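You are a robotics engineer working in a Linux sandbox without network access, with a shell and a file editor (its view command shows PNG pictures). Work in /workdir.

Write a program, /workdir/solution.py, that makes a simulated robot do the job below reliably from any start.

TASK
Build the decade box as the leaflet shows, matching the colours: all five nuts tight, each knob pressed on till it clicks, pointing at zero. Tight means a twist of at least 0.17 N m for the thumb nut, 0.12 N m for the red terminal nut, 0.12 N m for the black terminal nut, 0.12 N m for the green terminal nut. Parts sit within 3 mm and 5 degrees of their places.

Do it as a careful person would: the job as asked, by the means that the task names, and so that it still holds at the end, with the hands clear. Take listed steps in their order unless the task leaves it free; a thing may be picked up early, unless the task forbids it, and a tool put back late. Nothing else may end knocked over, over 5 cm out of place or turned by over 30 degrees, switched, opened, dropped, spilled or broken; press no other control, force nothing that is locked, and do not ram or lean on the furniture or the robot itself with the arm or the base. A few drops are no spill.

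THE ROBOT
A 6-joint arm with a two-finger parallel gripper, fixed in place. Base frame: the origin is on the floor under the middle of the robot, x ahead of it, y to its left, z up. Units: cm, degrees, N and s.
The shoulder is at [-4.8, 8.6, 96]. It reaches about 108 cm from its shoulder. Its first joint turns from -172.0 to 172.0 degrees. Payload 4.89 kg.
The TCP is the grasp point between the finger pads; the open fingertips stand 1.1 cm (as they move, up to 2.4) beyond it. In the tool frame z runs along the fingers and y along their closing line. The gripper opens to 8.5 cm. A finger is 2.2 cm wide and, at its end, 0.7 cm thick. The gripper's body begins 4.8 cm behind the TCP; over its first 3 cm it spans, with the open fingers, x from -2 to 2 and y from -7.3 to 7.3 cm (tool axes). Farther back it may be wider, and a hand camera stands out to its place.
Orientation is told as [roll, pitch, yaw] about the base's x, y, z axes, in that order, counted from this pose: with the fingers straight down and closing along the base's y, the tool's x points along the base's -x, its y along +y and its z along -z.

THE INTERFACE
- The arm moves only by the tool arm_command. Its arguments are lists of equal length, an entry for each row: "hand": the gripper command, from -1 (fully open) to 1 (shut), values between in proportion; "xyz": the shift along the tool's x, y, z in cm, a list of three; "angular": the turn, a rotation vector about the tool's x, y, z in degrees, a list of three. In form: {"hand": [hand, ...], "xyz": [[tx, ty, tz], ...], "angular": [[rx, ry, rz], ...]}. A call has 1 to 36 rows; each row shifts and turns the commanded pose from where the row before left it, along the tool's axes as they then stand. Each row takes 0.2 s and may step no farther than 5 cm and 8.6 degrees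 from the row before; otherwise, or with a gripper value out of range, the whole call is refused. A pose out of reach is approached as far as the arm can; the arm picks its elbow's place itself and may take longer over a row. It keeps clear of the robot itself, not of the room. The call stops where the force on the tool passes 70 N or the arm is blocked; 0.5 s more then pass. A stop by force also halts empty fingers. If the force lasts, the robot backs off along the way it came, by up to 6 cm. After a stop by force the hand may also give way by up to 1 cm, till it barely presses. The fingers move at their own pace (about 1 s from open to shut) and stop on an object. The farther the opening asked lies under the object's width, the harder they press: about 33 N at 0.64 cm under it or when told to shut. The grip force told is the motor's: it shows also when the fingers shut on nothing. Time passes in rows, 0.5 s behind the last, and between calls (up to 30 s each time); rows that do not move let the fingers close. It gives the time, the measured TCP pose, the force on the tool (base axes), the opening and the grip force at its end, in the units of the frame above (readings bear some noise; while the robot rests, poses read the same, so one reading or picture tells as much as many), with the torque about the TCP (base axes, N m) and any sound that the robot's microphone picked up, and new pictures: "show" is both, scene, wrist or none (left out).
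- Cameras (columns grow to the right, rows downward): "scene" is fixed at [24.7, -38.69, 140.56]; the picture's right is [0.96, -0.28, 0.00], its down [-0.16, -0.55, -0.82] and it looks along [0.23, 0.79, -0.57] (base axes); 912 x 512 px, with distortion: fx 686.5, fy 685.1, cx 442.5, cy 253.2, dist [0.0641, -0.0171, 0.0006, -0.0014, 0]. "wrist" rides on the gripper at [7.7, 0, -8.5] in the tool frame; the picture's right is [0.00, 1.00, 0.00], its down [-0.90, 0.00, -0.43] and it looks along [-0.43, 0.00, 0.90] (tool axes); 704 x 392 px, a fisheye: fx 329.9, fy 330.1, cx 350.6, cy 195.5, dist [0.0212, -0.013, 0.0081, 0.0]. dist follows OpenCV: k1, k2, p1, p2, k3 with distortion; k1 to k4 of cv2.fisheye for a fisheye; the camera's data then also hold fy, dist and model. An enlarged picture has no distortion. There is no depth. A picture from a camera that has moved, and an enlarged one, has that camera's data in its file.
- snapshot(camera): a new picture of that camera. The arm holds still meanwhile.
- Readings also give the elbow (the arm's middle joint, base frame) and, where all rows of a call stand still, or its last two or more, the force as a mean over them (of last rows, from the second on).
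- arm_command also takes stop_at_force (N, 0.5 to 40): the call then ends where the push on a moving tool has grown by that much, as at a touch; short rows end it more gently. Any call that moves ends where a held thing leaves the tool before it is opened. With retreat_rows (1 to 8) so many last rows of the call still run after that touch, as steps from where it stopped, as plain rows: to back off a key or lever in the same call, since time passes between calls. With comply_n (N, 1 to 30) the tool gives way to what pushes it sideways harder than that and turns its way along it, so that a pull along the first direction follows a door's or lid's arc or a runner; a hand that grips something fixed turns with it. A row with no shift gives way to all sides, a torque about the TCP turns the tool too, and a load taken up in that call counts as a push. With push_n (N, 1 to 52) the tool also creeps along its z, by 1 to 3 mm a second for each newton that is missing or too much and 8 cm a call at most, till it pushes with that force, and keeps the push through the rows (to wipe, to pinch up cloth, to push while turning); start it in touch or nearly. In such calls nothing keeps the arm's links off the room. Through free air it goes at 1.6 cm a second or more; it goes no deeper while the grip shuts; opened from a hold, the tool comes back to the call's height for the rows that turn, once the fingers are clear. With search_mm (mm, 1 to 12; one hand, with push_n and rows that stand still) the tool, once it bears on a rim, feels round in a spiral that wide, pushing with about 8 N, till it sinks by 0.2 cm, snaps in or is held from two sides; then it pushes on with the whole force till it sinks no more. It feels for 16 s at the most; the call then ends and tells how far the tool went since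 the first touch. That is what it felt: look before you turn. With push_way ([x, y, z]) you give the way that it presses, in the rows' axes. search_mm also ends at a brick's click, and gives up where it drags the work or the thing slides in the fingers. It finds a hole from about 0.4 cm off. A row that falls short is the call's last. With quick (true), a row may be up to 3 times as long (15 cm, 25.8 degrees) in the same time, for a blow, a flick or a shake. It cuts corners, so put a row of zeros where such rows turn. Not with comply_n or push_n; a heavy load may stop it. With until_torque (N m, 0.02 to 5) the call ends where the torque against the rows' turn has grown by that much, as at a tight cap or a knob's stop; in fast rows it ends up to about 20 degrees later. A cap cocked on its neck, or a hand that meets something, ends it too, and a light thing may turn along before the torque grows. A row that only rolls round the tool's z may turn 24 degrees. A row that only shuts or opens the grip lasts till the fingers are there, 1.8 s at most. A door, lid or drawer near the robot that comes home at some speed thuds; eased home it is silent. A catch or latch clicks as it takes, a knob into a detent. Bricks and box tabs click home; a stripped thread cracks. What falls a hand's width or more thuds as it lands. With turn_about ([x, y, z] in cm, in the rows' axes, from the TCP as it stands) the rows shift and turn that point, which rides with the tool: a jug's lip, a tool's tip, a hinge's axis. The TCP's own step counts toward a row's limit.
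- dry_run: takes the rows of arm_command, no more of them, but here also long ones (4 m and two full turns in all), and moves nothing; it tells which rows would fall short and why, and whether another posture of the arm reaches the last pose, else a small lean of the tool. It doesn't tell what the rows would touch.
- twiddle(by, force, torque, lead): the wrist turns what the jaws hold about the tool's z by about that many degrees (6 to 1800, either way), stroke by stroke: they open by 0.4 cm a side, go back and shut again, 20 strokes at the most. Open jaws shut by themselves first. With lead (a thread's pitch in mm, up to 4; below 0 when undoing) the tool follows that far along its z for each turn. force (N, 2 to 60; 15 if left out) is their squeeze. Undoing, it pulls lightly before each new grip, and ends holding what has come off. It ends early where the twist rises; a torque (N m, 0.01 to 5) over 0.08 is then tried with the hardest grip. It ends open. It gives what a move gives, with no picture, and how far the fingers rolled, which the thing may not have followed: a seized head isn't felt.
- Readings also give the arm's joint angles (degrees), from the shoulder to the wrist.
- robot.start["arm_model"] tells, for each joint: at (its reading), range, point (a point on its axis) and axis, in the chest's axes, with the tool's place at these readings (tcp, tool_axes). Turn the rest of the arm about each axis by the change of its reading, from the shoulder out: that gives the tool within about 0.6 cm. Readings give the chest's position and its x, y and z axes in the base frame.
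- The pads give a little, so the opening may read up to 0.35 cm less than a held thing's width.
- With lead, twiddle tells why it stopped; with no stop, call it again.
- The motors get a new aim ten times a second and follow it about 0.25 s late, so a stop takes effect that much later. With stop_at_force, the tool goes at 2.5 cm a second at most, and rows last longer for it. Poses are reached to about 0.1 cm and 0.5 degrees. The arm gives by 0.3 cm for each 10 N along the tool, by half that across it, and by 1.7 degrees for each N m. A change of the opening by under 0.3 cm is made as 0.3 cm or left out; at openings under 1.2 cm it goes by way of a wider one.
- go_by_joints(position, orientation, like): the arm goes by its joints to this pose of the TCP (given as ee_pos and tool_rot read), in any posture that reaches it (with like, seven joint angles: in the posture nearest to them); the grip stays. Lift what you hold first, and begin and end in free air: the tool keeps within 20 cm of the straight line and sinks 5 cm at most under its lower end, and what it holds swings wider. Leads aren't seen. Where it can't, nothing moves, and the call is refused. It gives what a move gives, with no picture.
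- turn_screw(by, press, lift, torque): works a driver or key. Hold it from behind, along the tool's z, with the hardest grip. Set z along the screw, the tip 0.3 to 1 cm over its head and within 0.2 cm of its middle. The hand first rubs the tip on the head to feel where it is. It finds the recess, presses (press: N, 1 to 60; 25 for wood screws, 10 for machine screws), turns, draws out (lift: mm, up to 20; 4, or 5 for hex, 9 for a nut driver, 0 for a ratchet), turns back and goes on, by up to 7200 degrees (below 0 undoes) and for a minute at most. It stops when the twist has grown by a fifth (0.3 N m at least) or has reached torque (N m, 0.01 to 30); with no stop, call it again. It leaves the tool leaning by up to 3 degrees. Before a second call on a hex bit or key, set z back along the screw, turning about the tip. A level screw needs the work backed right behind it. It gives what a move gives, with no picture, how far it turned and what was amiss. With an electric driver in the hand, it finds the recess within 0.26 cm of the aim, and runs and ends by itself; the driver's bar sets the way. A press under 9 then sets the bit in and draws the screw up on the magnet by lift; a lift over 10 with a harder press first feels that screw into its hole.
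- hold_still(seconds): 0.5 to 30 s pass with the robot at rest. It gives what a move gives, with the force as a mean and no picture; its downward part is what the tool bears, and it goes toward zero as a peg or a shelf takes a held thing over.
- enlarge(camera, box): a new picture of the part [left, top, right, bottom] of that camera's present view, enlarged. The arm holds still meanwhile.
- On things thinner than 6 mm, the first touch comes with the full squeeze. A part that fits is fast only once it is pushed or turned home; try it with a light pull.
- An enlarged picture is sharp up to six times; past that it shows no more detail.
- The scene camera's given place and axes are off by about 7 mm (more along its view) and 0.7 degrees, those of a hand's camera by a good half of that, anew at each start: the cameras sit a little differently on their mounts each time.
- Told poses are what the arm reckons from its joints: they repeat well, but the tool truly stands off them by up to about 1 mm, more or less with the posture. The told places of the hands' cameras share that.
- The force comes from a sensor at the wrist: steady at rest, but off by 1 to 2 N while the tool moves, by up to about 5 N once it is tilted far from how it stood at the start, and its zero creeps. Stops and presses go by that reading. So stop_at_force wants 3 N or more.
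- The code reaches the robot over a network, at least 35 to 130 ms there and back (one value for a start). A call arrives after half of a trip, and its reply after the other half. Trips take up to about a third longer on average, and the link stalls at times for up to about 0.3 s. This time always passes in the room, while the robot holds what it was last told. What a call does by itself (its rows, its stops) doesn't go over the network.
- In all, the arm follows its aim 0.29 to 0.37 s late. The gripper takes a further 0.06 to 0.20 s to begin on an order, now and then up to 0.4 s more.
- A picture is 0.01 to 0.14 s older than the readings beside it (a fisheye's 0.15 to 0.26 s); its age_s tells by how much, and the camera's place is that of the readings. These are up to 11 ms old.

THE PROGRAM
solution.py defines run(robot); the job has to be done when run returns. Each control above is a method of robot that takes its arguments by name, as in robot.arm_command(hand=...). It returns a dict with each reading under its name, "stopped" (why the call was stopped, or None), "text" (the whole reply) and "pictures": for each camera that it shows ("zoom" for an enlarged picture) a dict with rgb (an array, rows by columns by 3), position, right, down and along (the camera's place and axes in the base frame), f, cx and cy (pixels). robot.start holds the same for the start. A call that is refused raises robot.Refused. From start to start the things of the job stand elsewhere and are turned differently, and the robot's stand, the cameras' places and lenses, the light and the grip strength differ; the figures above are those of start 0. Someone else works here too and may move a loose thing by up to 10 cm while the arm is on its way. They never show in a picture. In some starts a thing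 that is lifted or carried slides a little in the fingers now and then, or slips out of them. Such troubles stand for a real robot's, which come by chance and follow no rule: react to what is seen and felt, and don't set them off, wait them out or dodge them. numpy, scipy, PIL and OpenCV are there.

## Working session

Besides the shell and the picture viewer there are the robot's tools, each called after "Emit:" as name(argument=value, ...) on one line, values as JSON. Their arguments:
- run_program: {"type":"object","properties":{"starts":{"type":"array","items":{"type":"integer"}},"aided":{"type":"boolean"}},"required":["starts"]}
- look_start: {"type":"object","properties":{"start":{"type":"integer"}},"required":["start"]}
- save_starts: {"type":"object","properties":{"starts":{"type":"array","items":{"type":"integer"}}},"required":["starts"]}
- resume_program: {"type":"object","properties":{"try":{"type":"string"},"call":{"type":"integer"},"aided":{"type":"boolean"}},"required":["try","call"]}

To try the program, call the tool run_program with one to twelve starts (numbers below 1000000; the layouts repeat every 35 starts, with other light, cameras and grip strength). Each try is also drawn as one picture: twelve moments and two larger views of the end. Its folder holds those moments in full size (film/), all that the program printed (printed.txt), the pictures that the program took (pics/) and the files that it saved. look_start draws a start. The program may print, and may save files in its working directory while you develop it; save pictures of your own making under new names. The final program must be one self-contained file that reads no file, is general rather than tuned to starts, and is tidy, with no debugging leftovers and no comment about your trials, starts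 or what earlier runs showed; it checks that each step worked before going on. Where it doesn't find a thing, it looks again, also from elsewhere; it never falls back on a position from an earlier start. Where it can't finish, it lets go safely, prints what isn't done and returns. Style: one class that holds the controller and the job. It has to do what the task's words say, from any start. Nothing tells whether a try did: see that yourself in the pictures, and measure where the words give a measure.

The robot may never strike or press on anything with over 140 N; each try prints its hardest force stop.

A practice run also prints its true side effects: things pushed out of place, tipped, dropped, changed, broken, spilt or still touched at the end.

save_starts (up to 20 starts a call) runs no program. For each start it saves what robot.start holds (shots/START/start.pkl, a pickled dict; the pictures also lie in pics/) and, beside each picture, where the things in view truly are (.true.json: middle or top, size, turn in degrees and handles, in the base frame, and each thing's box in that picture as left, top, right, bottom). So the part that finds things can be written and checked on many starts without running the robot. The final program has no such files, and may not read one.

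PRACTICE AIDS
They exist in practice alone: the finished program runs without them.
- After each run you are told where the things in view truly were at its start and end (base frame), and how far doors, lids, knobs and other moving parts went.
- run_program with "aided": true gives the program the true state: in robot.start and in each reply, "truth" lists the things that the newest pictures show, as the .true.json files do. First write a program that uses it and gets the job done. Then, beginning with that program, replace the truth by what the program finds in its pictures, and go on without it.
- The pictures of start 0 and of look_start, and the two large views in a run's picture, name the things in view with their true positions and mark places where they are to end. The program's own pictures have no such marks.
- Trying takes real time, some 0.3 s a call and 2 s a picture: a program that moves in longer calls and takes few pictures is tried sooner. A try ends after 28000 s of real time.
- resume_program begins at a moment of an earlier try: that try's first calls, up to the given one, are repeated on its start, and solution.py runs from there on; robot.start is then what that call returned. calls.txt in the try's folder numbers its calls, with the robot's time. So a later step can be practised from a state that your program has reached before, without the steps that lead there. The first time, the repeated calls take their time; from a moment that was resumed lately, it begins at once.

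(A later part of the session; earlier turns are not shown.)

```bash
cd /workdir; sed -n 420,830p src/e_builder.py
```

```text
        if best.share < 0.5:
            raise RuntimeError(f"the {part.name} has shifted in the fingers")
        if part.kind == "knob" and abs(yaw_of(inverse(best.pose) @ best_turn([view], part, best.pose, others))) > 10:
            raise RuntimeError(f"the {part.name} points another way than it seemed to")
        self.held = inverse(self.tool) @ best.pose

    def seen_at_place(self, part, *heights):
        """The part's pose if it is seen at its place in the case at one of these heights, or else None."""
        self.measure_case()
        view = self.zoom_on(part.shape, self.place_of(part, np.mean(heights)), 1.0)
        for place in (self.place_of(part, height) for height in heights):
            result = fit([view], part.shape, place, (0.3, 0.3, 0.3, 0, 0, 8 * part.keyed), self.scene(part))
            if result.share > 0.4 and close(place, result.pose, 0.3, 5):
                return result.pose
        return None

    # ------------------------------------------------------------ picking up and putting down

    def grasps_on(self, part, frame):
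        """The grips that the hand can lean to when the part has this pose."""
        if part is self.panel:
            grips = handle_grips(part)
        else:
            grips = side_grips(part, True) if tilt_of(frame) < 35 else side_grips(part, False) + rough_grips(part)
        for grip in grips:
            grip.tool = frame @ grip.tool
            grip.cost = grip.detours * DETOUR + tilt_of(grip.tool @ FINGERS_DOWN) / 200
        return sorted((grip for grip in grips if tilt_of(grip.tool @ FINGERS_DOWN) < MOST_LEAN),
                      key=lambda grip: grip.cost)

    def seating(self, part, held):
        """The cheapest way to hold the part at its place in the case: (cost, the part's pose there)."""
        place = self.place_of(part, part.stops)
        options = [(np.inf, place)]
        for spin in [0] if part.keyed else range(0, 360, 30):
            tool = place @ pose(yaw=spin) @ inverse(held)
            if self.reaches(tool):
                cost = self.crowding(tool, part.width + 0.7, part) + self.turning(tool)
                options.append((cost, place @ pose(yaw=spin)))
        return min(options, key=lambda option: option[0])

    def plan_grasp(self, part):
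        """The best grip. One at a slant, or one that won't do for seating the part, costs a detour."""
        best, least = None, BARRED
        for grasp in self.grasps_on(part, part.pose):
            if grasp.cost < least and self.reaches(grasp.tool, 0.3):
                cost = grasp.cost + self.turning(grasp.tool)
                cost += 1.5 * sum(close(failed, grasp.tool, 2, 25) for failed in part.blocked)
                if cost < least:
                    cost += self.crowding(grasp.tool, grasp.width + CLEARANCE, part)
                if cost < least and part.keyed and not grasp.detours:
                    seating = self.seating(part, inverse(grasp.tool) @ part.pose)[0]
                    cost += seating if part is self.panel else min(seating, DETOUR)
                if cost < least:
                    best, least = grasp, cost
        if best is None:
            part.blocked.append(part.pose)
            raise RuntimeError(f"the {part.name} is out of reach")
        return best

    def pick(self, part):
        """Looks at the part from close by, chooses a grip and takes it."""
        if part.pose is None:
            part.not_at.clear()
            raise RuntimeError(f"the {part.name} wasn't found")
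        inspected = part.upset and part is not self.panel
        if inspected:
            self.inspect(part)
        elif part.kind in ("deck", "knob"):
            self.hand = part.width + CLEARANCE
            self.travel(self.raised(self.plan_grasp(part).tool @ pose([-6, 0, 0])))
            self.measure_loose(part, any_turn=True)
        grasp, planned = self.plan_grasp(part), part.pose
        self.hand = grasp.width + CLEARANCE
        part.blocked.append(grasp.tool)
        self.travel(self.raised(grasp.tool @ pose([0, 0, -2])))
        part.blocked.pop()
        if not inspected:
            self.measure_loose(part)
        moved = part.pose @ inverse(planned) if part is self.panel else pose((part.pose - planned)[:3, 3])
        self.close_on(part, moved @ grasp.tool, grasp.width)

    def close_on(self, part, tool, width):
        """Brings the open fingers round the part, from above and at last along their length, and grips."""
        before = tool @ pose([0, 0, -2.5 if part is self.panel else -2])
        above = self.raised(before)
        part.blocked.append(tool)
        if not self.send(self.path(self.aim, above) + self.path(above, before, 0.5), stop_at_force=6):
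            self.trim(0.8)
            if self.move(tool, 0.3, stop_at_force=6):
                self.move(self.tool @ pose([0, 0, -0.1]))
        if length((self.tool - tool)[:3, 3]) > 0.55:
            self.move(self.tool @ pose([0, 0, -1]), 0.5)
            raise RuntimeError(f"the hand met something on its way to the {part.name}")
        self.grip(0)
        if not -0.25 < self.opening - width < 0.35:
            raise RuntimeError(f"the fingers didn't close on the {part.name}")
        part.blocked.pop()
        self.load, self.held = part, inverse(self.tool) @ part.pose
        if part is not self.panel:
            self.held[1, 3] = (inverse(tool) @ part.pose)[1, 3]     # the fingers have centred it
        self.taken_from, part.pose = part.pose, None

    def release(self):
        """Opens the fingers a little and lifts them clear."""
        width, self.load = self.opening, None
        self.grip(width + 0.7)
        self.move(self.raised(self.aim), 1.5, still=2)

    def way_to_set_down(self):
        """How the held part is best put down: on its foot if the hand can lean so far, else on its side.

        Where the hand leans far, the part is left a little tipped, and drops the rest of the way.
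        """
        def cost(frame):
            tool = frame @ inverse(self.held)
            lean = tilt_of(tool @ FINGERS_DOWN)
            barred = lean > MOST_LEAN + 5 or apply(tool, points)[:, 2].min() < -0.3
            return lean + 100 * (tilt_of(frame) > 1) + 100 * (tilt_of(frame) > 100) + 1000 * barred

        points, spins = hand_points(self.opening), [0] if self.load.kind == "deck" else range(0, 360, 5)
        rest = min((rest @ pose(yaw=spin) for rest in self.load.rests for spin in spins), key=cost)
        hand = rest @ inverse(self.held) @ FINGERS_DOWN
        hinge = np.cross(hand[:3, 2], UP)
        rest = pose(turn=hinge / max(length(hinge), 1e-9) * np.clip(tilt_of(hand) - 36, 0, 11)) @ rest
        return shifted(rest, -footing(self.load.shape, rest))

    def next_grasps(self, rest):
        """A few of the grips that will suit the held part best, once it has settled from this pose."""
        settled = min(self.load.rests, key=lambda other: abs(tilt_of(other) - tilt_of(rest)))
        grasps = self.grasps_on(self.load, settled)
        grasps = [grasp for grasp in grasps if grasp.cost < grasps[0].cost + 1e-4]
        return grasps[::max(1, len(grasps) // 8)]

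    def free_place(self):
        """A pose on bare bench for the held part, near by, with room for the hand now and when it comes back.

        If there is none, the part goes back to where it was taken from.
        """
        def cost_of(tool, width, spare):
            return self.crowding(tool, width + CLEARANCE, None) if self.reaches(tool, spare) else BARRED

        def cost_later(place):
            costs = sorted(cost_of(place @ grasp.tool, grasp.width, 2) for grasp in grasps)
            return np.mean(costs[:max(1, len(costs) - 2)])

        here, rest = self.tool @ self.held, self.way_to_set_down()
        step, grasps = length(self.ground[1, 0] - self.ground[0, 0]), self.next_grasps(rest)
        room = np.minimum(step * ndimage.distance_transform_edt(self.bare),
                          gaps(self.scene(), self.ground + 0.5 * UP, 6))
        away = length((self.ground - self.shoulder)[..., :2])
        usable = (away > 42) & (away < 86) & (room > 2.5) & (length((self.ground - here[:3, 3])[..., :2]) > 3)
        score = 8 * np.minimum(room, 5) - length(self.ground - here[:3, 3]) * 0.5 + 100
        best, least = self.taken_from, BARRED / 2
        for cell in peaks(score * usable, 9, 0)[:16]:
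            for place in (pose(self.ground[cell], yaw) for yaw in range(0, 360, 20)):
                tool = shifted(place @ rest @ inverse(self.held), 0.5 * UP)
                cost = self.turning(tool) - score[cell] / 40
                if cost < least:
                    cost += cost_of(tool, self.opening, 1)
                if cost < least:
                    cost += min(cost_later(place), 10)
                if cost < least:
                    best, least = place @ rest, cost
        return best

    def put_down(self):
        """Sets the held part down on the bench, or lays the panel back on its rest."""
        part = self.load
        place = self.rest if part is self.panel else self.free_place()
        tool = place @ inverse(self.held)
        self.travel(self.raised(tool))
        if not self.move(shifted(tool, 1.5 * UP), 0.5, stop_at_force=6):
            self.move(shifted(tool, -UP), 0.15, stop_at_force=3)
        part.pose, part.upset = place, tilt_of(place) > 1
        self.release()

    # ------------------------------------------------------------ the steps

    def fetch(self, part):
        """Ends holding the part along its axis. One that needs another grip is first stood on a free place."""
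        for _ in range(5):
            self.pick(part)
            upright = tilt_of(self.held @ FINGERS_DOWN) < 8 and abs(self.opening - part.width) < 0.35
            if upright and self.seating(part, self.held)[0] < 1.2 * DETOUR:
                return
            self.put_down()
        raise RuntimeError(f"no grip on the {part.name} lets it be put in its place")

    def lower_onto(self, part):
        """Lowers the held part onto its pin or into its seat, and checks by the depth that it went on."""
        spin = inverse(self.place_of(part, part.stops)) @ self.seating(part, self.held)[1]

        def tool_at(height, nudge=(0, 0)):
            return self.place_of(part, height) @ spin @ inverse(self.held) @ pose([*nudge, 0])

        for _ in range(2):
            self.travel(self.raised(tool_at(part.meets, (0, 0) if part is self.panel else (-2, 0))))
            if part is not self.panel:
                self.measure_case()
            self.measure_load()
            self.move(self.raised(tool_at(part.meets)))
            for nudge in NUDGES:
                self.settle(tool_at(part.meets + 0.25, nudge))
                if not self.move(tool_at(part.stops - 0.7, nudge), 0.12, stop_at_force=3.5):
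                    raise RuntimeError(f"the {part.name} met nothing at its place")
                foot = (inverse(self.case) @ self.tool @ self.held)[2, 3]
                if foot < part.stops + min(0.25, 0.45 * (part.meets - part.stops)):
                    return
        raise RuntimeError(f"the {part.name} wouldn't go onto its place")

    def run_down(self, part):
        """Spins the nut down its thread in long strokes, till it bears."""
        axis, self.load = self.tool @ self.held, None
        self.hand = part.width + 0.7
        tool = pose(axis[:3, 3], yaw_of(self.tool)) @ pose([0, 0, part.grip + fingertip(part.width)]) @ FINGERS_DOWN
        self.grip(self.hand)
        self.move(tool, 0.1, still=1)
        self.trim(0.5)
        first, stalls = part.turned, 0
        while part.turned < THREAD + 800:
            back = -STROKE - self.posture(self.aim).roll
            sag = (self.tool - tool)[2, 3] + (part.turned - first) / 360 * PITCH - self.reply["ft_force"][2] / 29
            start = shifted(self.aim, -np.clip(0.7 * sag, -0.2, 0.2) * UP)
            rows = [start @ pose(yaw=back * i / 14) for i in range(15)]
            self.send([self.aim, *rows, rows[-1]], [self.hand] * 16 + [0])
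            before = self.posture(self.tool).roll
            bears = self.send([self.aim @ pose(yaw=2 * STROKE * i / 14) for i in range(1, 15)], [0] * 14,
                              until_torque=0.08)
            part.turned += self.posture(self.tool).roll - before
            if abs(self.opening - part.width) > 0.25:
                raise RuntimeError(f"the {part.name} came off its thread")
            stalls = stalls + 1 if bears else 0
            if bears and (part.turned > THREAD - 220 or stalls > 2):
                return

    def tighten(self, part):
        """Twists the nut till the wrist feels more than counts as tight, by as wide a margin as the grip holds."""
        for margin in (1.45, 1.3, 1.15, 1.1, 1.05):
            self.note(self.robot.twiddle(by=360, force=15, torque=round(part.tight * margin, 3), lead=10 * PITCH))
            self.aim, self.hand = self.tool.copy(), self.opening
            if "rose to the torque asked" in (self.reply["stopped"] or ""):
                return
        raise RuntimeError(f"the {part.name} didn't come tight")

    def press(self, part):
        """Presses the knob till it clicks: in the grip, and failing that with the shut fingers on its cap."""
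        for depth in (1.1, 0.3):
            self.move(shifted(self.aim, -depth * UP), 0.1, still=2)
            if self.reply.get("heard"):
                self.move(shifted(self.tool, 0.05 * UP), 0.3)
                return
        self.move(shifted(self.tool, 0.05 * UP), 0.3)
        self.release()
        self.grip(0)
        cap = pose(self.place_of(part, part.home + 1.75 + fingertip(0))[:3, 3], yaw_of(self.aim)) @ FINGERS_DOWN
        self.move(shifted(cap, 0.5 * UP), 0.3)
        self.move(shifted(cap, -1.8 * UP), 0.1, stop_at_force=32)
        if not self.reply.get("heard"):
            raise RuntimeError(f"the {part.name} didn't click")

    def install(self, part):
        """Puts the part on its place, fastens it, and checks by eye that it sits there."""
        if not part.placed:
            if part is self.panel and not self.panel_hides_case():
                tool = self.case @ inverse(part.pose) @ self.plan_grasp(part).tool
                self.travel(self.raised(shifted(tool, (self.case - tool)[:3, 3]) @ pose([-5, 0, 0]), 10))
                self.measure_case()
            self.fetch(part)
            self.lower_onto(part)
            part.placed = True
        if part.fastens and not part.fastened:
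            if part.kind == "knob":
                self.press(part)
            else:
                self.run_down(part)
                self.tighten(part)
            part.fastened = True
        self.release()
        if part is self.panel:
            self.measure_case()
        elif self.seen_at_place(part, part.home) is None:
            raise RuntimeError(f"the {part.name} isn't seen at its place")
        part.done = True

    # ------------------------------------------------------------ after a mishap

    def clear_hand(self):
        """Puts down a loose part that is held, and lifts the hand clear."""
        if self.load and not self.load.placed:
            self.put_down()
        self.release()

    def take_stock(self, part, wide):
        """Finds out where the part is now. One that sits on its place is gripped again to be fastened."""
        self.clear_hand()
        part.upset = True
        self.survey(wide)
        place = self.place_of(part, part.home)
        if part is self.panel or not (part.placed or part.pose is None or length((part.pose - place)[:2, 3]) < 2):
            return
        above = self.raised(pose(place[:3, 3], bearing_of(place[:3, 3] - self.shoulder)) @ FINGERS_DOWN)
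        self.travel(above)
        found = self.seen_at_place(part, part.home, (part.home + part.stops) / 2, part.stops)
        if found is None and part.placed and not part.fastened:
            part.placed, part.turned = False, 0.0
            self.survey(wide)
        elif found is not None:
            part.placed, part.pose = True, None
            if part.fastens and not part.fastened:
                part.pose, self.hand = found, part.width + CLEARANCE
                tool = self.plan_grasp(part).tool
                self.travel(self.raised(tool))
                self.close_on(part, tool, part.width)

    def drag(self, part):
        """Draws a part out into the open under the tips of the shut fingers."""
        def freedom(way):
            rooms = [self.room(body + way * share, part).min() for share in (0.25, 0.5, 1)]
            return np.mean(rooms) - 0.05 * length(foot + way - self.shoulder)

        foot, body = footing(part.shape, part.pose), apply(part.pose, fill(part.shape))
        top = np.array([*foot[:2], body[:, 2].max()])
        tools = [pose(top, yaw, (0, slant, 0)) @ FINGERS_DOWN @ pose([1.1 * np.sign(slant), 0, -fingertip(0)])
                 for slant in SLANTS for yaw in range(0, 360, 15)]
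        shift = max((3.5 * heading(way) for way in range(0, 360, 15)), key=freedom)
        tools = [tool for tool in tools if self.reaches(tool, 0.3) and self.reaches(shifted(tool, shift))]
        costs = [max(self.crowding(shifted(tool, way - 0.7 * UP), 0, part) for way in (0, shift))
                 + tilt_of(tool @ FINGERS_DOWN) / 200 for tool in tools]
        if min(costs, default=BARRED) >= BARRED:
            raise RuntimeError(f"the {part.name} is out of reach")
        tool = tools[np.argmin(costs)]
        self.hand = 0
        self.travel(self.raised(tool))
        if not self.move(shifted(tool, UP), 0.5, stop_at_force=6):
            self.move(shifted(tool, -1.2 * UP), 0.15, stop_at_force=4)
        if abs((self.tool - tool)[2, 3]) < 0.9:
            self.move(shifted(self.tool, -0.3 * UP), 0.15, still=1)
            self.move(shifted(self.aim, shift), 0.3, stop_at_force=20)
        self.move(self.raised(self.aim), 1.5)

    def make_room(self, part):
        """For a part that the hand can't get at: moves a loose neighbour away, or else drags the part out."""
        def distance(other):
            return length(footing(other.shape, other.pose) - footing(part.shape, part.pose))

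        loose = [other for other in self.parts if other.pose is not None and other is not part
                 and other is not self.panel]
        nearest = min(loose, key=distance, default=None)
        part.blocked.clear()
        if nearest and distance(nearest) < 4.5 and not nearest.blocked:
            nearest.upset = True
            self.pick(nearest)
            self.put_down()
        else:
            self.inspect(part)
            self.drag(part)
            self.survey()

    # ------------------------------------------------------------ the job

    def succeeds(self, tries, step, *arguments):
        """Calls the step with the count of its failures so far, till it works or the tries are used up."""
        for failures in range(tries):
            try:
                step(failures, *arguments)
                return True
            except (RuntimeError, ValueError, self.robot.Refused) as trouble:
                print(f"Trouble: {trouble}.")
        return False

    def get_bearings(self, failures):
        self.calibrate(self.find_panel())
        self.survey(wide=failures % 2 == 1)

    def see_to(self, failures, part):
        """Installs the part. After a failure it first looks round afresh, every third time from farther out."""
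        if failures:
            self.take_stock(part, wide=failures % 3 == 0)
            if len(part.blocked) > 1 and part.pose is not None and part is not self.panel:
                self.make_room(part)
        self.install(part)

    def withdraw(self, failures):
        """Leaves the hand empty, open and well above the work."""
        if failures < 2:
            self.clear_hand()
        else:
            self.release()
        self.move(self.raised(self.aim, 16))
        if self.case is not None:
            self.look_from(self.case[:3, 3], yaw_of(self.site))

    def build(self):
        if self.succeeds(4, self.get_bearings):
            for part in self.parts:
                if not self.succeeds(15, self.see_to, part) and not part.fastened:
                    break
        self.succeeds(3, self.withdraw)
        missing = [part.name for part in self.parts if not part.done]
        print("Not done: " + ", ".join(missing) + "." if missing else "The decade box is built.")


def run(robot):
    DecadeBoxBuilder(robot).build()
```

```bash
cd /workdir; cat src/a_geometry.py src/b_models.py
```

```text
"""Builds the decade box: switch decks, dial panel, thumb nuts, collars, terminal nuts, knobs.

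Units are cm, degrees and N. A pose is a 4 x 4 matrix in the base frame. Things are modelled as
stacks of cylinders and boxes, and are found by matching those models to the wrist pictures.
A step that goes wrong raises RuntimeError; the robot then looks round afresh and tries it again.
"""
from types import SimpleNamespace

import cv2
import numpy as np
from scipy import ndimage
from scipy.optimize import least_squares, linear_sum_assignment
from scipy.spatial.transform import Rotation

# ---------------------------------------------------------------- geometry

UP = np.array([0.0, 0.0, 1.0])
FINGERS_DOWN = np.diag([-1.0, 1.0, -1.0, 1.0])


def pose(xyz=(0, 0, 0), yaw=0.0, turn=(0, 0, 0)):
    """The pose at xyz, turned by the rotation vector `turn` and then by yaw about z."""
    out = np.eye(4)
    out[:3, :3] = (Rotation.from_euler("z", yaw, degrees=True)
                   * Rotation.from_rotvec(turn, degrees=True)).as_matrix()
    out[:3, 3] = xyz
    return out


def shifted(frame, shift):
    out = frame.copy()
    out[:3, 3] += shift
    return out


def apply(frame, points):
    return np.asarray(points, float) @ frame[:3, :3].T + frame[:3, 3]


def inverse(frame):
    return np.linalg.inv(frame)


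def turn_of(frame):
    return Rotation.from_matrix(frame[:3, :3]).as_rotvec(degrees=True)


def yaw_of(frame):
    return np.degrees(np.arctan2(-frame[0, 1], frame[1, 1]))


def tilt_of(frame):
    return np.degrees(np.arccos(np.clip(frame[2, 2], -1, 1)))


def close(frame, other, distance, angle):
    miss = inverse(frame) @ other
    return length(miss[:3, 3]) < distance and length(turn_of(miss)) < angle


def wrap(angle):
    return (angle + 180) % 360 - 180


def heading(angle):
    return np.array([np.cos(np.radians(angle)), np.sin(np.radians(angle)), 0.0])


def bearing_of(vector):
    return np.degrees(np.arctan2(vector[1], vector[0]))


def length(vector):
    return np.linalg.norm(vector, axis=-1)


def grid(half_x, half_y, step):
    """Level offsets that fill a rectangle about the origin, as an array of rows by columns by 3."""
    xs, ys = (step * np.arange(-round(h / step), round(h / step) + 1) for h in (half_x, half_y))
    x, y = np.meshgrid(xs, ys, indexing="ij")
    return np.stack([x, y, 0 * x], axis=-1)


def peaks(score, spacing, least):
    """The indices of the local maxima of a map, the highest first."""
    cells = np.argwhere((score == ndimage.maximum_filter(score, spacing)) & (score > least))
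    return [tuple(cell) for cell in cells[np.argsort(-score[tuple(cells.T)])]]


# ---------------------------------------------------------------- models of the things

PAINTS = {"red": (175, 40, 35), "yellow": (200, 160, 30), "green": (35, 135, 65),
          "blue": (35, 70, 180), "brass": (170, 125, 25), "black": (48, 46, 46),
          "hole": (8, 8, 8), "white": (215, 212, 200), "metal": (130, 130, 130),
          "board": (45, 105, 60), "steel": (55, 68, 82), "bench": (112, 134, 145),
          "hand": (25, 25, 25)}
PAINT_NAMES = list(PAINTS)
PAINT_LOGS = np.log(np.array(list(PAINTS.values())) + 25.0)

DIALS = {"red": (-6.9, 2.2), "yellow": (-2.3, 2.2), "green": (2.3, 2.2), "blue": (6.9, 2.2)}
POSTS = {"red": (-4.2, -3.2), "black": (0.0, -3.2), "green": (4.2, -3.2)}
STUDS = [(-9.1, -3.6), (9.1, -3.6)]
HANDLES = [(-10.1, 2.2), (10.1, 2.2)]
BOARD_TOP, SEAT_TOP, RIM, PANEL_TOP, STUD_TOP, SHAFT_TOP, POST_TOP = 0.7, 1.2, 4.4, 4.6, 5.6, 6.0, 6.7
PANEL_REST, HANDLE_TOP = 1.4, 2.8
PITCH, THREAD = 0.08, 2160  # a nut's lead for each turn, and the degrees that it takes to run it down
LEAFLET_SLOPE = 65          # the leaflets lean back and rise no more steeply than this
SLANTS = (0, -15, 15, -30, 30, -40, 40, -50)                # of the fingers to the axis of a part that stands
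FALLEN_SLANTS = (40, 50, 70, 90, 110, 130, 140, 160, 180)   # and of one that doesn't

# For each kind: its width in the grip, the fingertips' height over its foot, and the height of its foot
# in the case where it meets its pin or seat, where it stops when lowered lightly, and where it is home.
KINDS = {"deck": dict(width=2.18, grip=2.4, meets=SEAT_TOP, stops=BOARD_TOP, home=BOARD_TOP),
         "panel": dict(width=0.6, grip=0.45, meets=POST_TOP, stops=RIM, home=RIM),
         "thumb nut": dict(width=2.38, grip=0.65, meets=STUD_TOP, stops=5.1, home=PANEL_TOP, tight=0.17),
         "collar": dict(width=1.87, grip=0.3, meets=POST_TOP, stops=PANEL_TOP, home=PANEL_TOP),
         "terminal nut": dict(width=1.79, grip=0.7, meets=POST_TOP, stops=6.3, home=5.8, tight=0.12),
         "knob": dict(width=2.5, grip=0.5, meets=SHAFT_TOP, stops=4.88, home=4.78)}


def disc(paint, radius, bottom, top, at=(0, 0)):
    return SimpleNamespace(round=True, paint=PAINT_NAMES.index(paint),
                           middle=np.array([*at, (bottom + top) / 2]),
                           half=np.array([radius, radius, (top - bottom) / 2]))


def block(paint, half, bottom, top, at=(0, 0)):
    return SimpleNamespace(round=False, paint=PAINT_NAMES.index(paint),
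                           middle=np.array([*at, (bottom + top) / 2]),
                           half=np.array([*half, (top - bottom) / 2]))


def part_shape(kind, colour):
    """A part that stands on its foot. A deck's key lies along -y, a knob points along +y."""
    if kind == "panel":
        return panel_shape()
    if kind == "deck":
        return [block(colour, (1.485, 1.485), 0.06, 0.7), block(colour, (0.48, 0.36), 0.06, 0.68, (0, -1.83)),
                disc(colour, 1.25, 0.7, 2.0), disc("white", 1.44, 2.0, 2.22),
                disc("metal", 1.08, 2.22, 3.44), disc(colour, 0.893, 3.44, 3.46),
                disc("metal", 0.297, 3.46, 5.25)]
    if kind == "knob":
        return [disc(colour, 1.385, 0.02, 0.25), disc(colour, 1.225, 0.25, 1.7), disc("black", 0.99, 1.72, 1.75),
                block("white", (0.09, 0.6), 1.76, 1.79, (0, 0.68)),
                block("metal", (0.085, 0.06), 0.25, 1.76, (0, 1.22)), disc("hole", 0.32, 0, 0.02)]
    foot, radius, top = {"collar": (0.02, 0.935, 1.2), "terminal nut": (0.32, 0.885, 2.08),
                         "thumb nut": (0.6, 1.175, 1.61)}[kind]
    stem = [] if kind == "collar" else [disc("brass", 0.65, 0.02, foot)]
    return stem + [disc(colour, radius, foot, top), disc("hole", 0.278, 0, top + 0.02)]


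def ways_to_rest(kind, shape):
    """How a part can rest over the origin: on its foot first, then on its side, top along x, or upside down."""
    if kind == "panel":
        return [pose([0, 0, height], turn=(tilt, 0, 0)) for height in (0, 2, 4) for tilt in (0, -12, 12, -24, 24)]
    ways = {"deck": [(92, 0), (92, 180), (92, 270), (112, 90)], "collar": [(90, 0)]}.get(kind, [(90, 0), (180, 0)])
    return [np.eye(4), *(tipped(shape, tilt, spin) for tilt, spin in ways)]


def ways_to_lean(kind, shape):
    """How a part may have come to lean on something, or to stop on an edge."""
    if kind == "deck":
        return [tipped(shape, tilt, spin) for tilt in (50, 25, 72) for spin in (0, 90, 180, 270)]
    return [tipped(shape, tilt, 0) for tilt in (45, 135)]


def tipped(shape, tilt, spin):
    """The pose of a shape that is spun about its axis, tipped towards x and set down on the origin."""
    frame = pose(turn=(0, tilt, 0)) @ pose(yaw=spin)
    return shifted(frame, -footing(shape, frame))


def footing(shape, frame):
    """The point under the bulk of a shape at the level of its lowest edge."""
    bulk = np.average([solid.middle for solid in shape], axis=0, weights=[solid.half.prod() for solid in shape])
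    lowest = apply(frame, outline(shape, UP, 0.3)[0])[:, 2].min() if tilt_of(frame) > 0.1 else frame[2, 3]
    return np.array([*apply(frame, bulk * UP)[:2], lowest])


def shape_at(shape, offset):
    return [SimpleNamespace(**{**vars(solid), "middle": solid.middle + offset}) for solid in shape]


def make_part(kind, colour, seat):
    """A part of the job; `seat` is its place in the case's frame."""
    shape = part_shape(kind, colour)
    return SimpleNamespace(
        kind=kind, name=f"{colour} {kind}", seat=seat, shape=shape, top=2 * bounds(shape)[0][2],
        rests=ways_to_rest(kind, shape), leans=ways_to_lean(kind, shape),
        look={"brass": "yellow", "black": "dark"}.get(colour, colour), keyed=kind in ("deck", "panel", "knob"),
        fastens=kind in ("thumb nut", "terminal nut", "knob"),
        pose=None,              # while it is loose
        upset=False,            # it may have fallen over, or onto something
        last_seen=None,         # where it last stood, or slipped out of the fingers
        not_at=[],              # places where it was looked for in vain
        blocked=[],             # grips that the hand couldn't get to
        turned=0.0,             # how far a nut has been run down
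        placed=False, fastened=False, done=False, **KINDS[kind])


def list_parts():
    """The parts in the leaflet's order."""
    return [*(make_part("deck", colour, at) for colour, at in DIALS.items()),
            make_part("panel", "white", (0, 0)),
            *(make_part("thumb nut", "brass", at) for at in STUDS),
            *(make_part(kind, colour, at) for kind in ("collar", "terminal nut") for colour, at in POSTS.items()),
            *(make_part("knob", colour, at) for colour, at in DIALS.items())]


def grip_at(tips, width, detours):
    """A grip with the fingertips at this pose; `detours` tells how often the part must then be put down."""
    return SimpleNamespace(tool=tips @ pose([0, 0, -fingertip(width)]), width=width, detours=detours)


def side_grips(part, stands):
    """Grips across the part's axis, in its frame. Shallow ones serve by walls and at the arm's full stretch."""
    grips = []
    for slant in SLANTS if stands else [side * slant for slant in FALLEN_SLANTS for side in (-1, 1)]:
        across, along = np.sin(np.radians(abs(slant))), np.cos(np.radians(slant))
        beyond, height = min(1.1 * across, 0.8), part.grip + 1.1 * across
        if not stands:
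            radius = 1.35 if part.kind == "deck" else part.width / 2
            beyond = min(beyond, max(0, radius - 0.15 - 1.1 * abs(along)))
        if not stands and part.kind != "deck":
            height = 0.05 + 1.1 * across if along > 0 else part.top - 0.2 - 1.1 * across
        elif along < -0.1:
            continue
        deep = pose([np.sign(slant) * beyond, 0, height], turn=(0, -slant, 0)) @ FINGERS_DOWN
        lower = 0.1 if part.kind == "deck" else part.grip - 0.2
        shallow = shifted(deep, [-0.7 * np.sign(slant), 0, -lower]) if stands else deep @ pose([0, 0, -0.3])
        detours = np.interp(abs(slant), [0, 1, 50, 51, 140, 141], [0, 1, 1, 1.5, 1.5, 2])
        for tips, extra in [(deep, 0), (shallow, 0.3)] if slant else [(deep, 0)]:
            grips += [grip_at(pose(yaw=spin) @ tips, part.width, detours + extra) for spin in range(0, 360, 5)]
    return grips


def rough_grips(part):
    """Grips that only serve to move a fallen part into the open: by its two ends, or a deck by its base."""
    pinches = [(pose([0, 0, part.top / 2], turn=(90, 0, 0)), part.top)]
    if part.kind == "deck":
        pinches += [(pose([0, 0, 0.5], 90), 2.97), (pose([0, -0.35, 0.5]), 3.68)]
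    return [grip_at(pinch @ pose(turn=(0, swing, 0)) @ pose([0, 0, beyond], flip), width, 3 - beyond)
            for pinch, width in pinches for swing in range(0, 360, 10) for flip in (0, 180) for beyond in (0.6, 0.2)]


def handle_grips(panel):
    return [grip_at(pose([x, 0.6, panel.grip], yaw) @ FINGERS_DOWN, panel.width, 0)
            for x, _ in HANDLES for yaw in (90, -90)]


def case_shape():
    """The open case with its board, seats, posts and studs. The dials lie along x, on the side of +y."""
    shape = [block("steel", (11, 0.12), 0, RIM, (0, y)) for y in (-5.48, 5.48)]
    shape += [block("steel", (0.12, 5.6), 0, RIM, (x, 0)) for x in (-10.88, 10.88)]
    shape += [block("board", (10.76, 5.36), 0, BOARD_TOP)]
    for colour, (x, y) in DIALS.items():
        shape += [block(colour, (1.85, 0.15), BOARD_TOP, SEAT_TOP, (x, y + 1.7))]
        for side in (-1, 1):
            shape += [block(colour, (0.15, 1.85), BOARD_TOP, SEAT_TOP, (x + 1.7 * side, y)),
                      block(colour, (0.5, 0.15), BOARD_TOP, SEAT_TOP, (x + 1.07 * side, y - 1.7))]
    for at in POSTS.values():
        shape += [disc("metal", 0.6, BOARD_TOP, RIM - 0.01, at), disc("white", 0.6, RIM - 0.01, RIM, at)]
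    return shape + [disc("metal", 0.5, BOARD_TOP, RIM, at) for at in STUDS] + pin_shape()


def pin_shape():
    """The threaded ends of the posts and studs, which stand out of the panel."""
    return [*(disc("brass", 0.24, RIM, POST_TOP - 0.1, at) for at in POSTS.values()),
            *(disc("metal", 0.24, RIM, STUD_TOP - 0.1, at) for at in STUDS)]


def panel_shape():
    shape = [block("white", (11, 5.6), 0, 0.2)]
    for colour, (x, y) in DIALS.items():
        shape += [disc("hole", 0.41, 0.2, 0.202, (x, y)), block(colour, (1.59, 0.35), 0.2, 0.202, (x, -0.42))]
    shape += [disc("hole", 0.35, 0.2, 0.202, at) for at in [*POSTS.values(), *STUDS]]
    for x, y in HANDLES:
        shape += [block("metal", (0.3, 2.5), HANDLE_TOP - 0.8, HANDLE_TOP, (x, y))]
        shape += [block("metal", (0.3, 0.3), 0.2, HANDLE_TOP - 0.8, (x, y + dy)) for dy in (-2.2, 2.2)]
    return shape


def rest_shape():
    """The wooden H that the panel lies on at first, in the panel's frame."""
    strips = [block("brass", (0.6, 4.8), -PANEL_REST, 0, (x, -0.35)) for x in (-5.5, 5.5)]
    return [*strips, block("brass", (4.9, 0.8), -PANEL_REST, -0.9, (0, -0.35))]


def fingertip(opening):
    """How far the fingertips stand beyond the TCP."""
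    return np.interp(opening, [0, 2, 3.2, 4.5, 6.5, 8.5], [2.4, 2.43, 2.35, 2.19, 1.8, 1.1])


def finger_shape(opening):
    """What the fingers hide from the wrist camera, in the tool frame."""
    tip, shape = fingertip(opening), []
    for side in (-1, 1):
        shape += [block("hand", (1.2, 0.45), tip - 3.8, tip + 0.1, (0, side * (opening / 2 + 0.42))),
                  block("hand", (1.0, 0.75), tip - 3.8, tip - 0.2, (0, side * (opening / 2 + 0.9))),
                  block("hand", (2.1, 2.2), -9, tip - 3.2, (0, side * (opening / 2 + 2.2)))]
    return shape


def hand_points(opening):
    """Points that fill the hand and its camera, in the tool frame."""
    tip, face = fingertip(opening), opening / 2
    solids = [block("hand", (2, 6.5), -10, tip - 6), disc("hand", 3.9, -28, -7),
              block("hand", (1.3, 1.4), -10.6, -7.7, (7.7, 0)), block("hand", (0.6, 1.4), -11.4, -9.2, (9.5, 0)),
              block("hand", (1.1, 4.2), -11.5, -7, (-4.2, 0))]
    for side in (-1, 1):
        solids += [block("hand", (1.1, 0.375), tip - 3.8, tip, (0, side * (face + 0.375))),
                   block("hand", (0.8, 0.3), tip - 3.8, tip - 0.7, (0, side * (face + 1.05))),
                   block("hand", (1.9, 1.65), tip - 6, tip - 3.9, (0, side * (face + 1.65)))]
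    return fill(solids)


def fill(shape):
    """A few points in each solid of a shape, its corners or rim among them."""
    points = []
    for solid in shape:
        axes = [np.linspace(-1, 1, 2 + int(np.sqrt(4 * half))) for half in solid.half]
        unit = np.stack(np.meshgrid(*axes), axis=-1).reshape(-1, 3)
        if solid.round:
            unit[:, :2] /= np.maximum(length(unit[:, :2]), 1)[:, None]
        points.append(solid.middle + unit * solid.half)
    return np.concatenate(points)


def bounds(shape):
    """The middle of a shape and the radius of a ball that holds it."""
    low = np.min([solid.middle - solid.half for solid in shape], axis=0)
    high = np.max([solid.middle + solid.half for solid in shape], axis=0)
    return (low + high) / 2, length(high - low) / 2


def gaps(scene, points, most=3.0):
    """How far each point is from the nearest solid in a list of (shape, pose); below zero inside."""
    gap = np.full(points.shape[:-1], float(most))
    for shape, frame in scene:
        middle, radius = bounds(shape)
        near = length(points - apply(frame, middle)) < radius + most
        local, least = apply(inverse(frame), points[near]), gap[near]
        for solid in shape if near.any() else []:
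            beyond = abs(local - solid.middle) - solid.half
            if solid.round:
                beyond[:, 0], beyond[:, 1] = length((local - solid.middle)[:, :2]) - solid.half[0], -np.inf
            least = np.minimum(least, length(np.maximum(beyond, 0)) + np.minimum(beyond.max(axis=1), 0))
        gap[near] = least
    return gap


def cast(scene, origin, rays, shrink=0.0):
    """For each ray: the paint of what it meets first in a list of (shape, pose), and how far off."""
    paint, depth = np.full(len(rays), PAINT_NAMES.index("bench")), np.full(len(rays), np.inf)
    for shape, frame in scene:
        start, way = apply(inverse(frame), origin), frame[:3, :3].T @ rays.T + 1e-12
        middle, radius = bounds(shape)
        within_sight = ((middle - start) @ way) ** 2 > length(middle - start) ** 2 - radius ** 2
        for solid in shape if within_sight.any() else []:
            offset, half = start - solid.middle, np.maximum(solid.half - shrink, 0)
            slabs = (-half - offset)[:, None] / way, (half - offset)[:, None] / way
            near, far = np.minimum(*slabs).max(axis=0), np.maximum(*slabs).min(axis=0)
            if solid.round:
                a, b = way[0] ** 2 + way[1] ** 2, offset[:2] @ way[:2]
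                gap = b * b - a * (offset[:2] @ offset[:2] - half[0] ** 2)
                root = np.sqrt(np.maximum(gap, 0))
                near, far = np.maximum(near, (-b - root) / a), np.minimum(far, (-b + root) / a)
            hit = (near < far) & (near > 0) & (near < depth)
            paint[hit], depth[hit] = solid.paint, near[hit]
    return paint, depth


def outline(shape, eye, spacing):
    """Points on the edges of a shape as seen from `eye`, and the edges' directions there."""
    points, tangents = [], []

    def add_line(a, b):
        count = int(length(b - a) / spacing)
        points.extend(a + (b - a) * (i + 0.5) / count for i in range(count))
        tangents.extend([(b - a) / max(length(b - a), 1e-9)] * count)

    for solid in shape:
        middle, half = solid.middle, solid.half
        levels = [half[2] * UP, -half[2] * UP] if half[2] > 0.02 else [half[2] * UP]
        if solid.round:
            angles = np.linspace(0, 2 * np.pi, max(32, int(6.3 * half[0] / spacing)), endpoint=False)
            ring = np.stack([np.cos(angles), np.sin(angles), 0 * angles], axis=1)
            for level in levels:
                points.extend(middle + level + half[0] * ring)
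                tangents.extend(np.cross(UP, ring))
            to_eye = (eye - middle)[:2]
            spread = np.degrees(np.arccos(min(1, half[0] / max(length(to_eye), 1e-9))))
            for side in (-1, 1):
                flank = middle + half[0] * heading(bearing_of(to_eye) + side * spread)
                add_line(flank - half[2] * UP, flank + half[2] * UP)
        else:
            corners = [middle + half * signs for signs in ((1, 1, 0), (-1, 1, 0), (-1, -1, 0), (1, -1, 0))]
            for level in levels:
                for i in range(4):
                    add_line(corners[i - 1] + level, corners[i] + level)
    return np.array(points), np.array(tangents)
```

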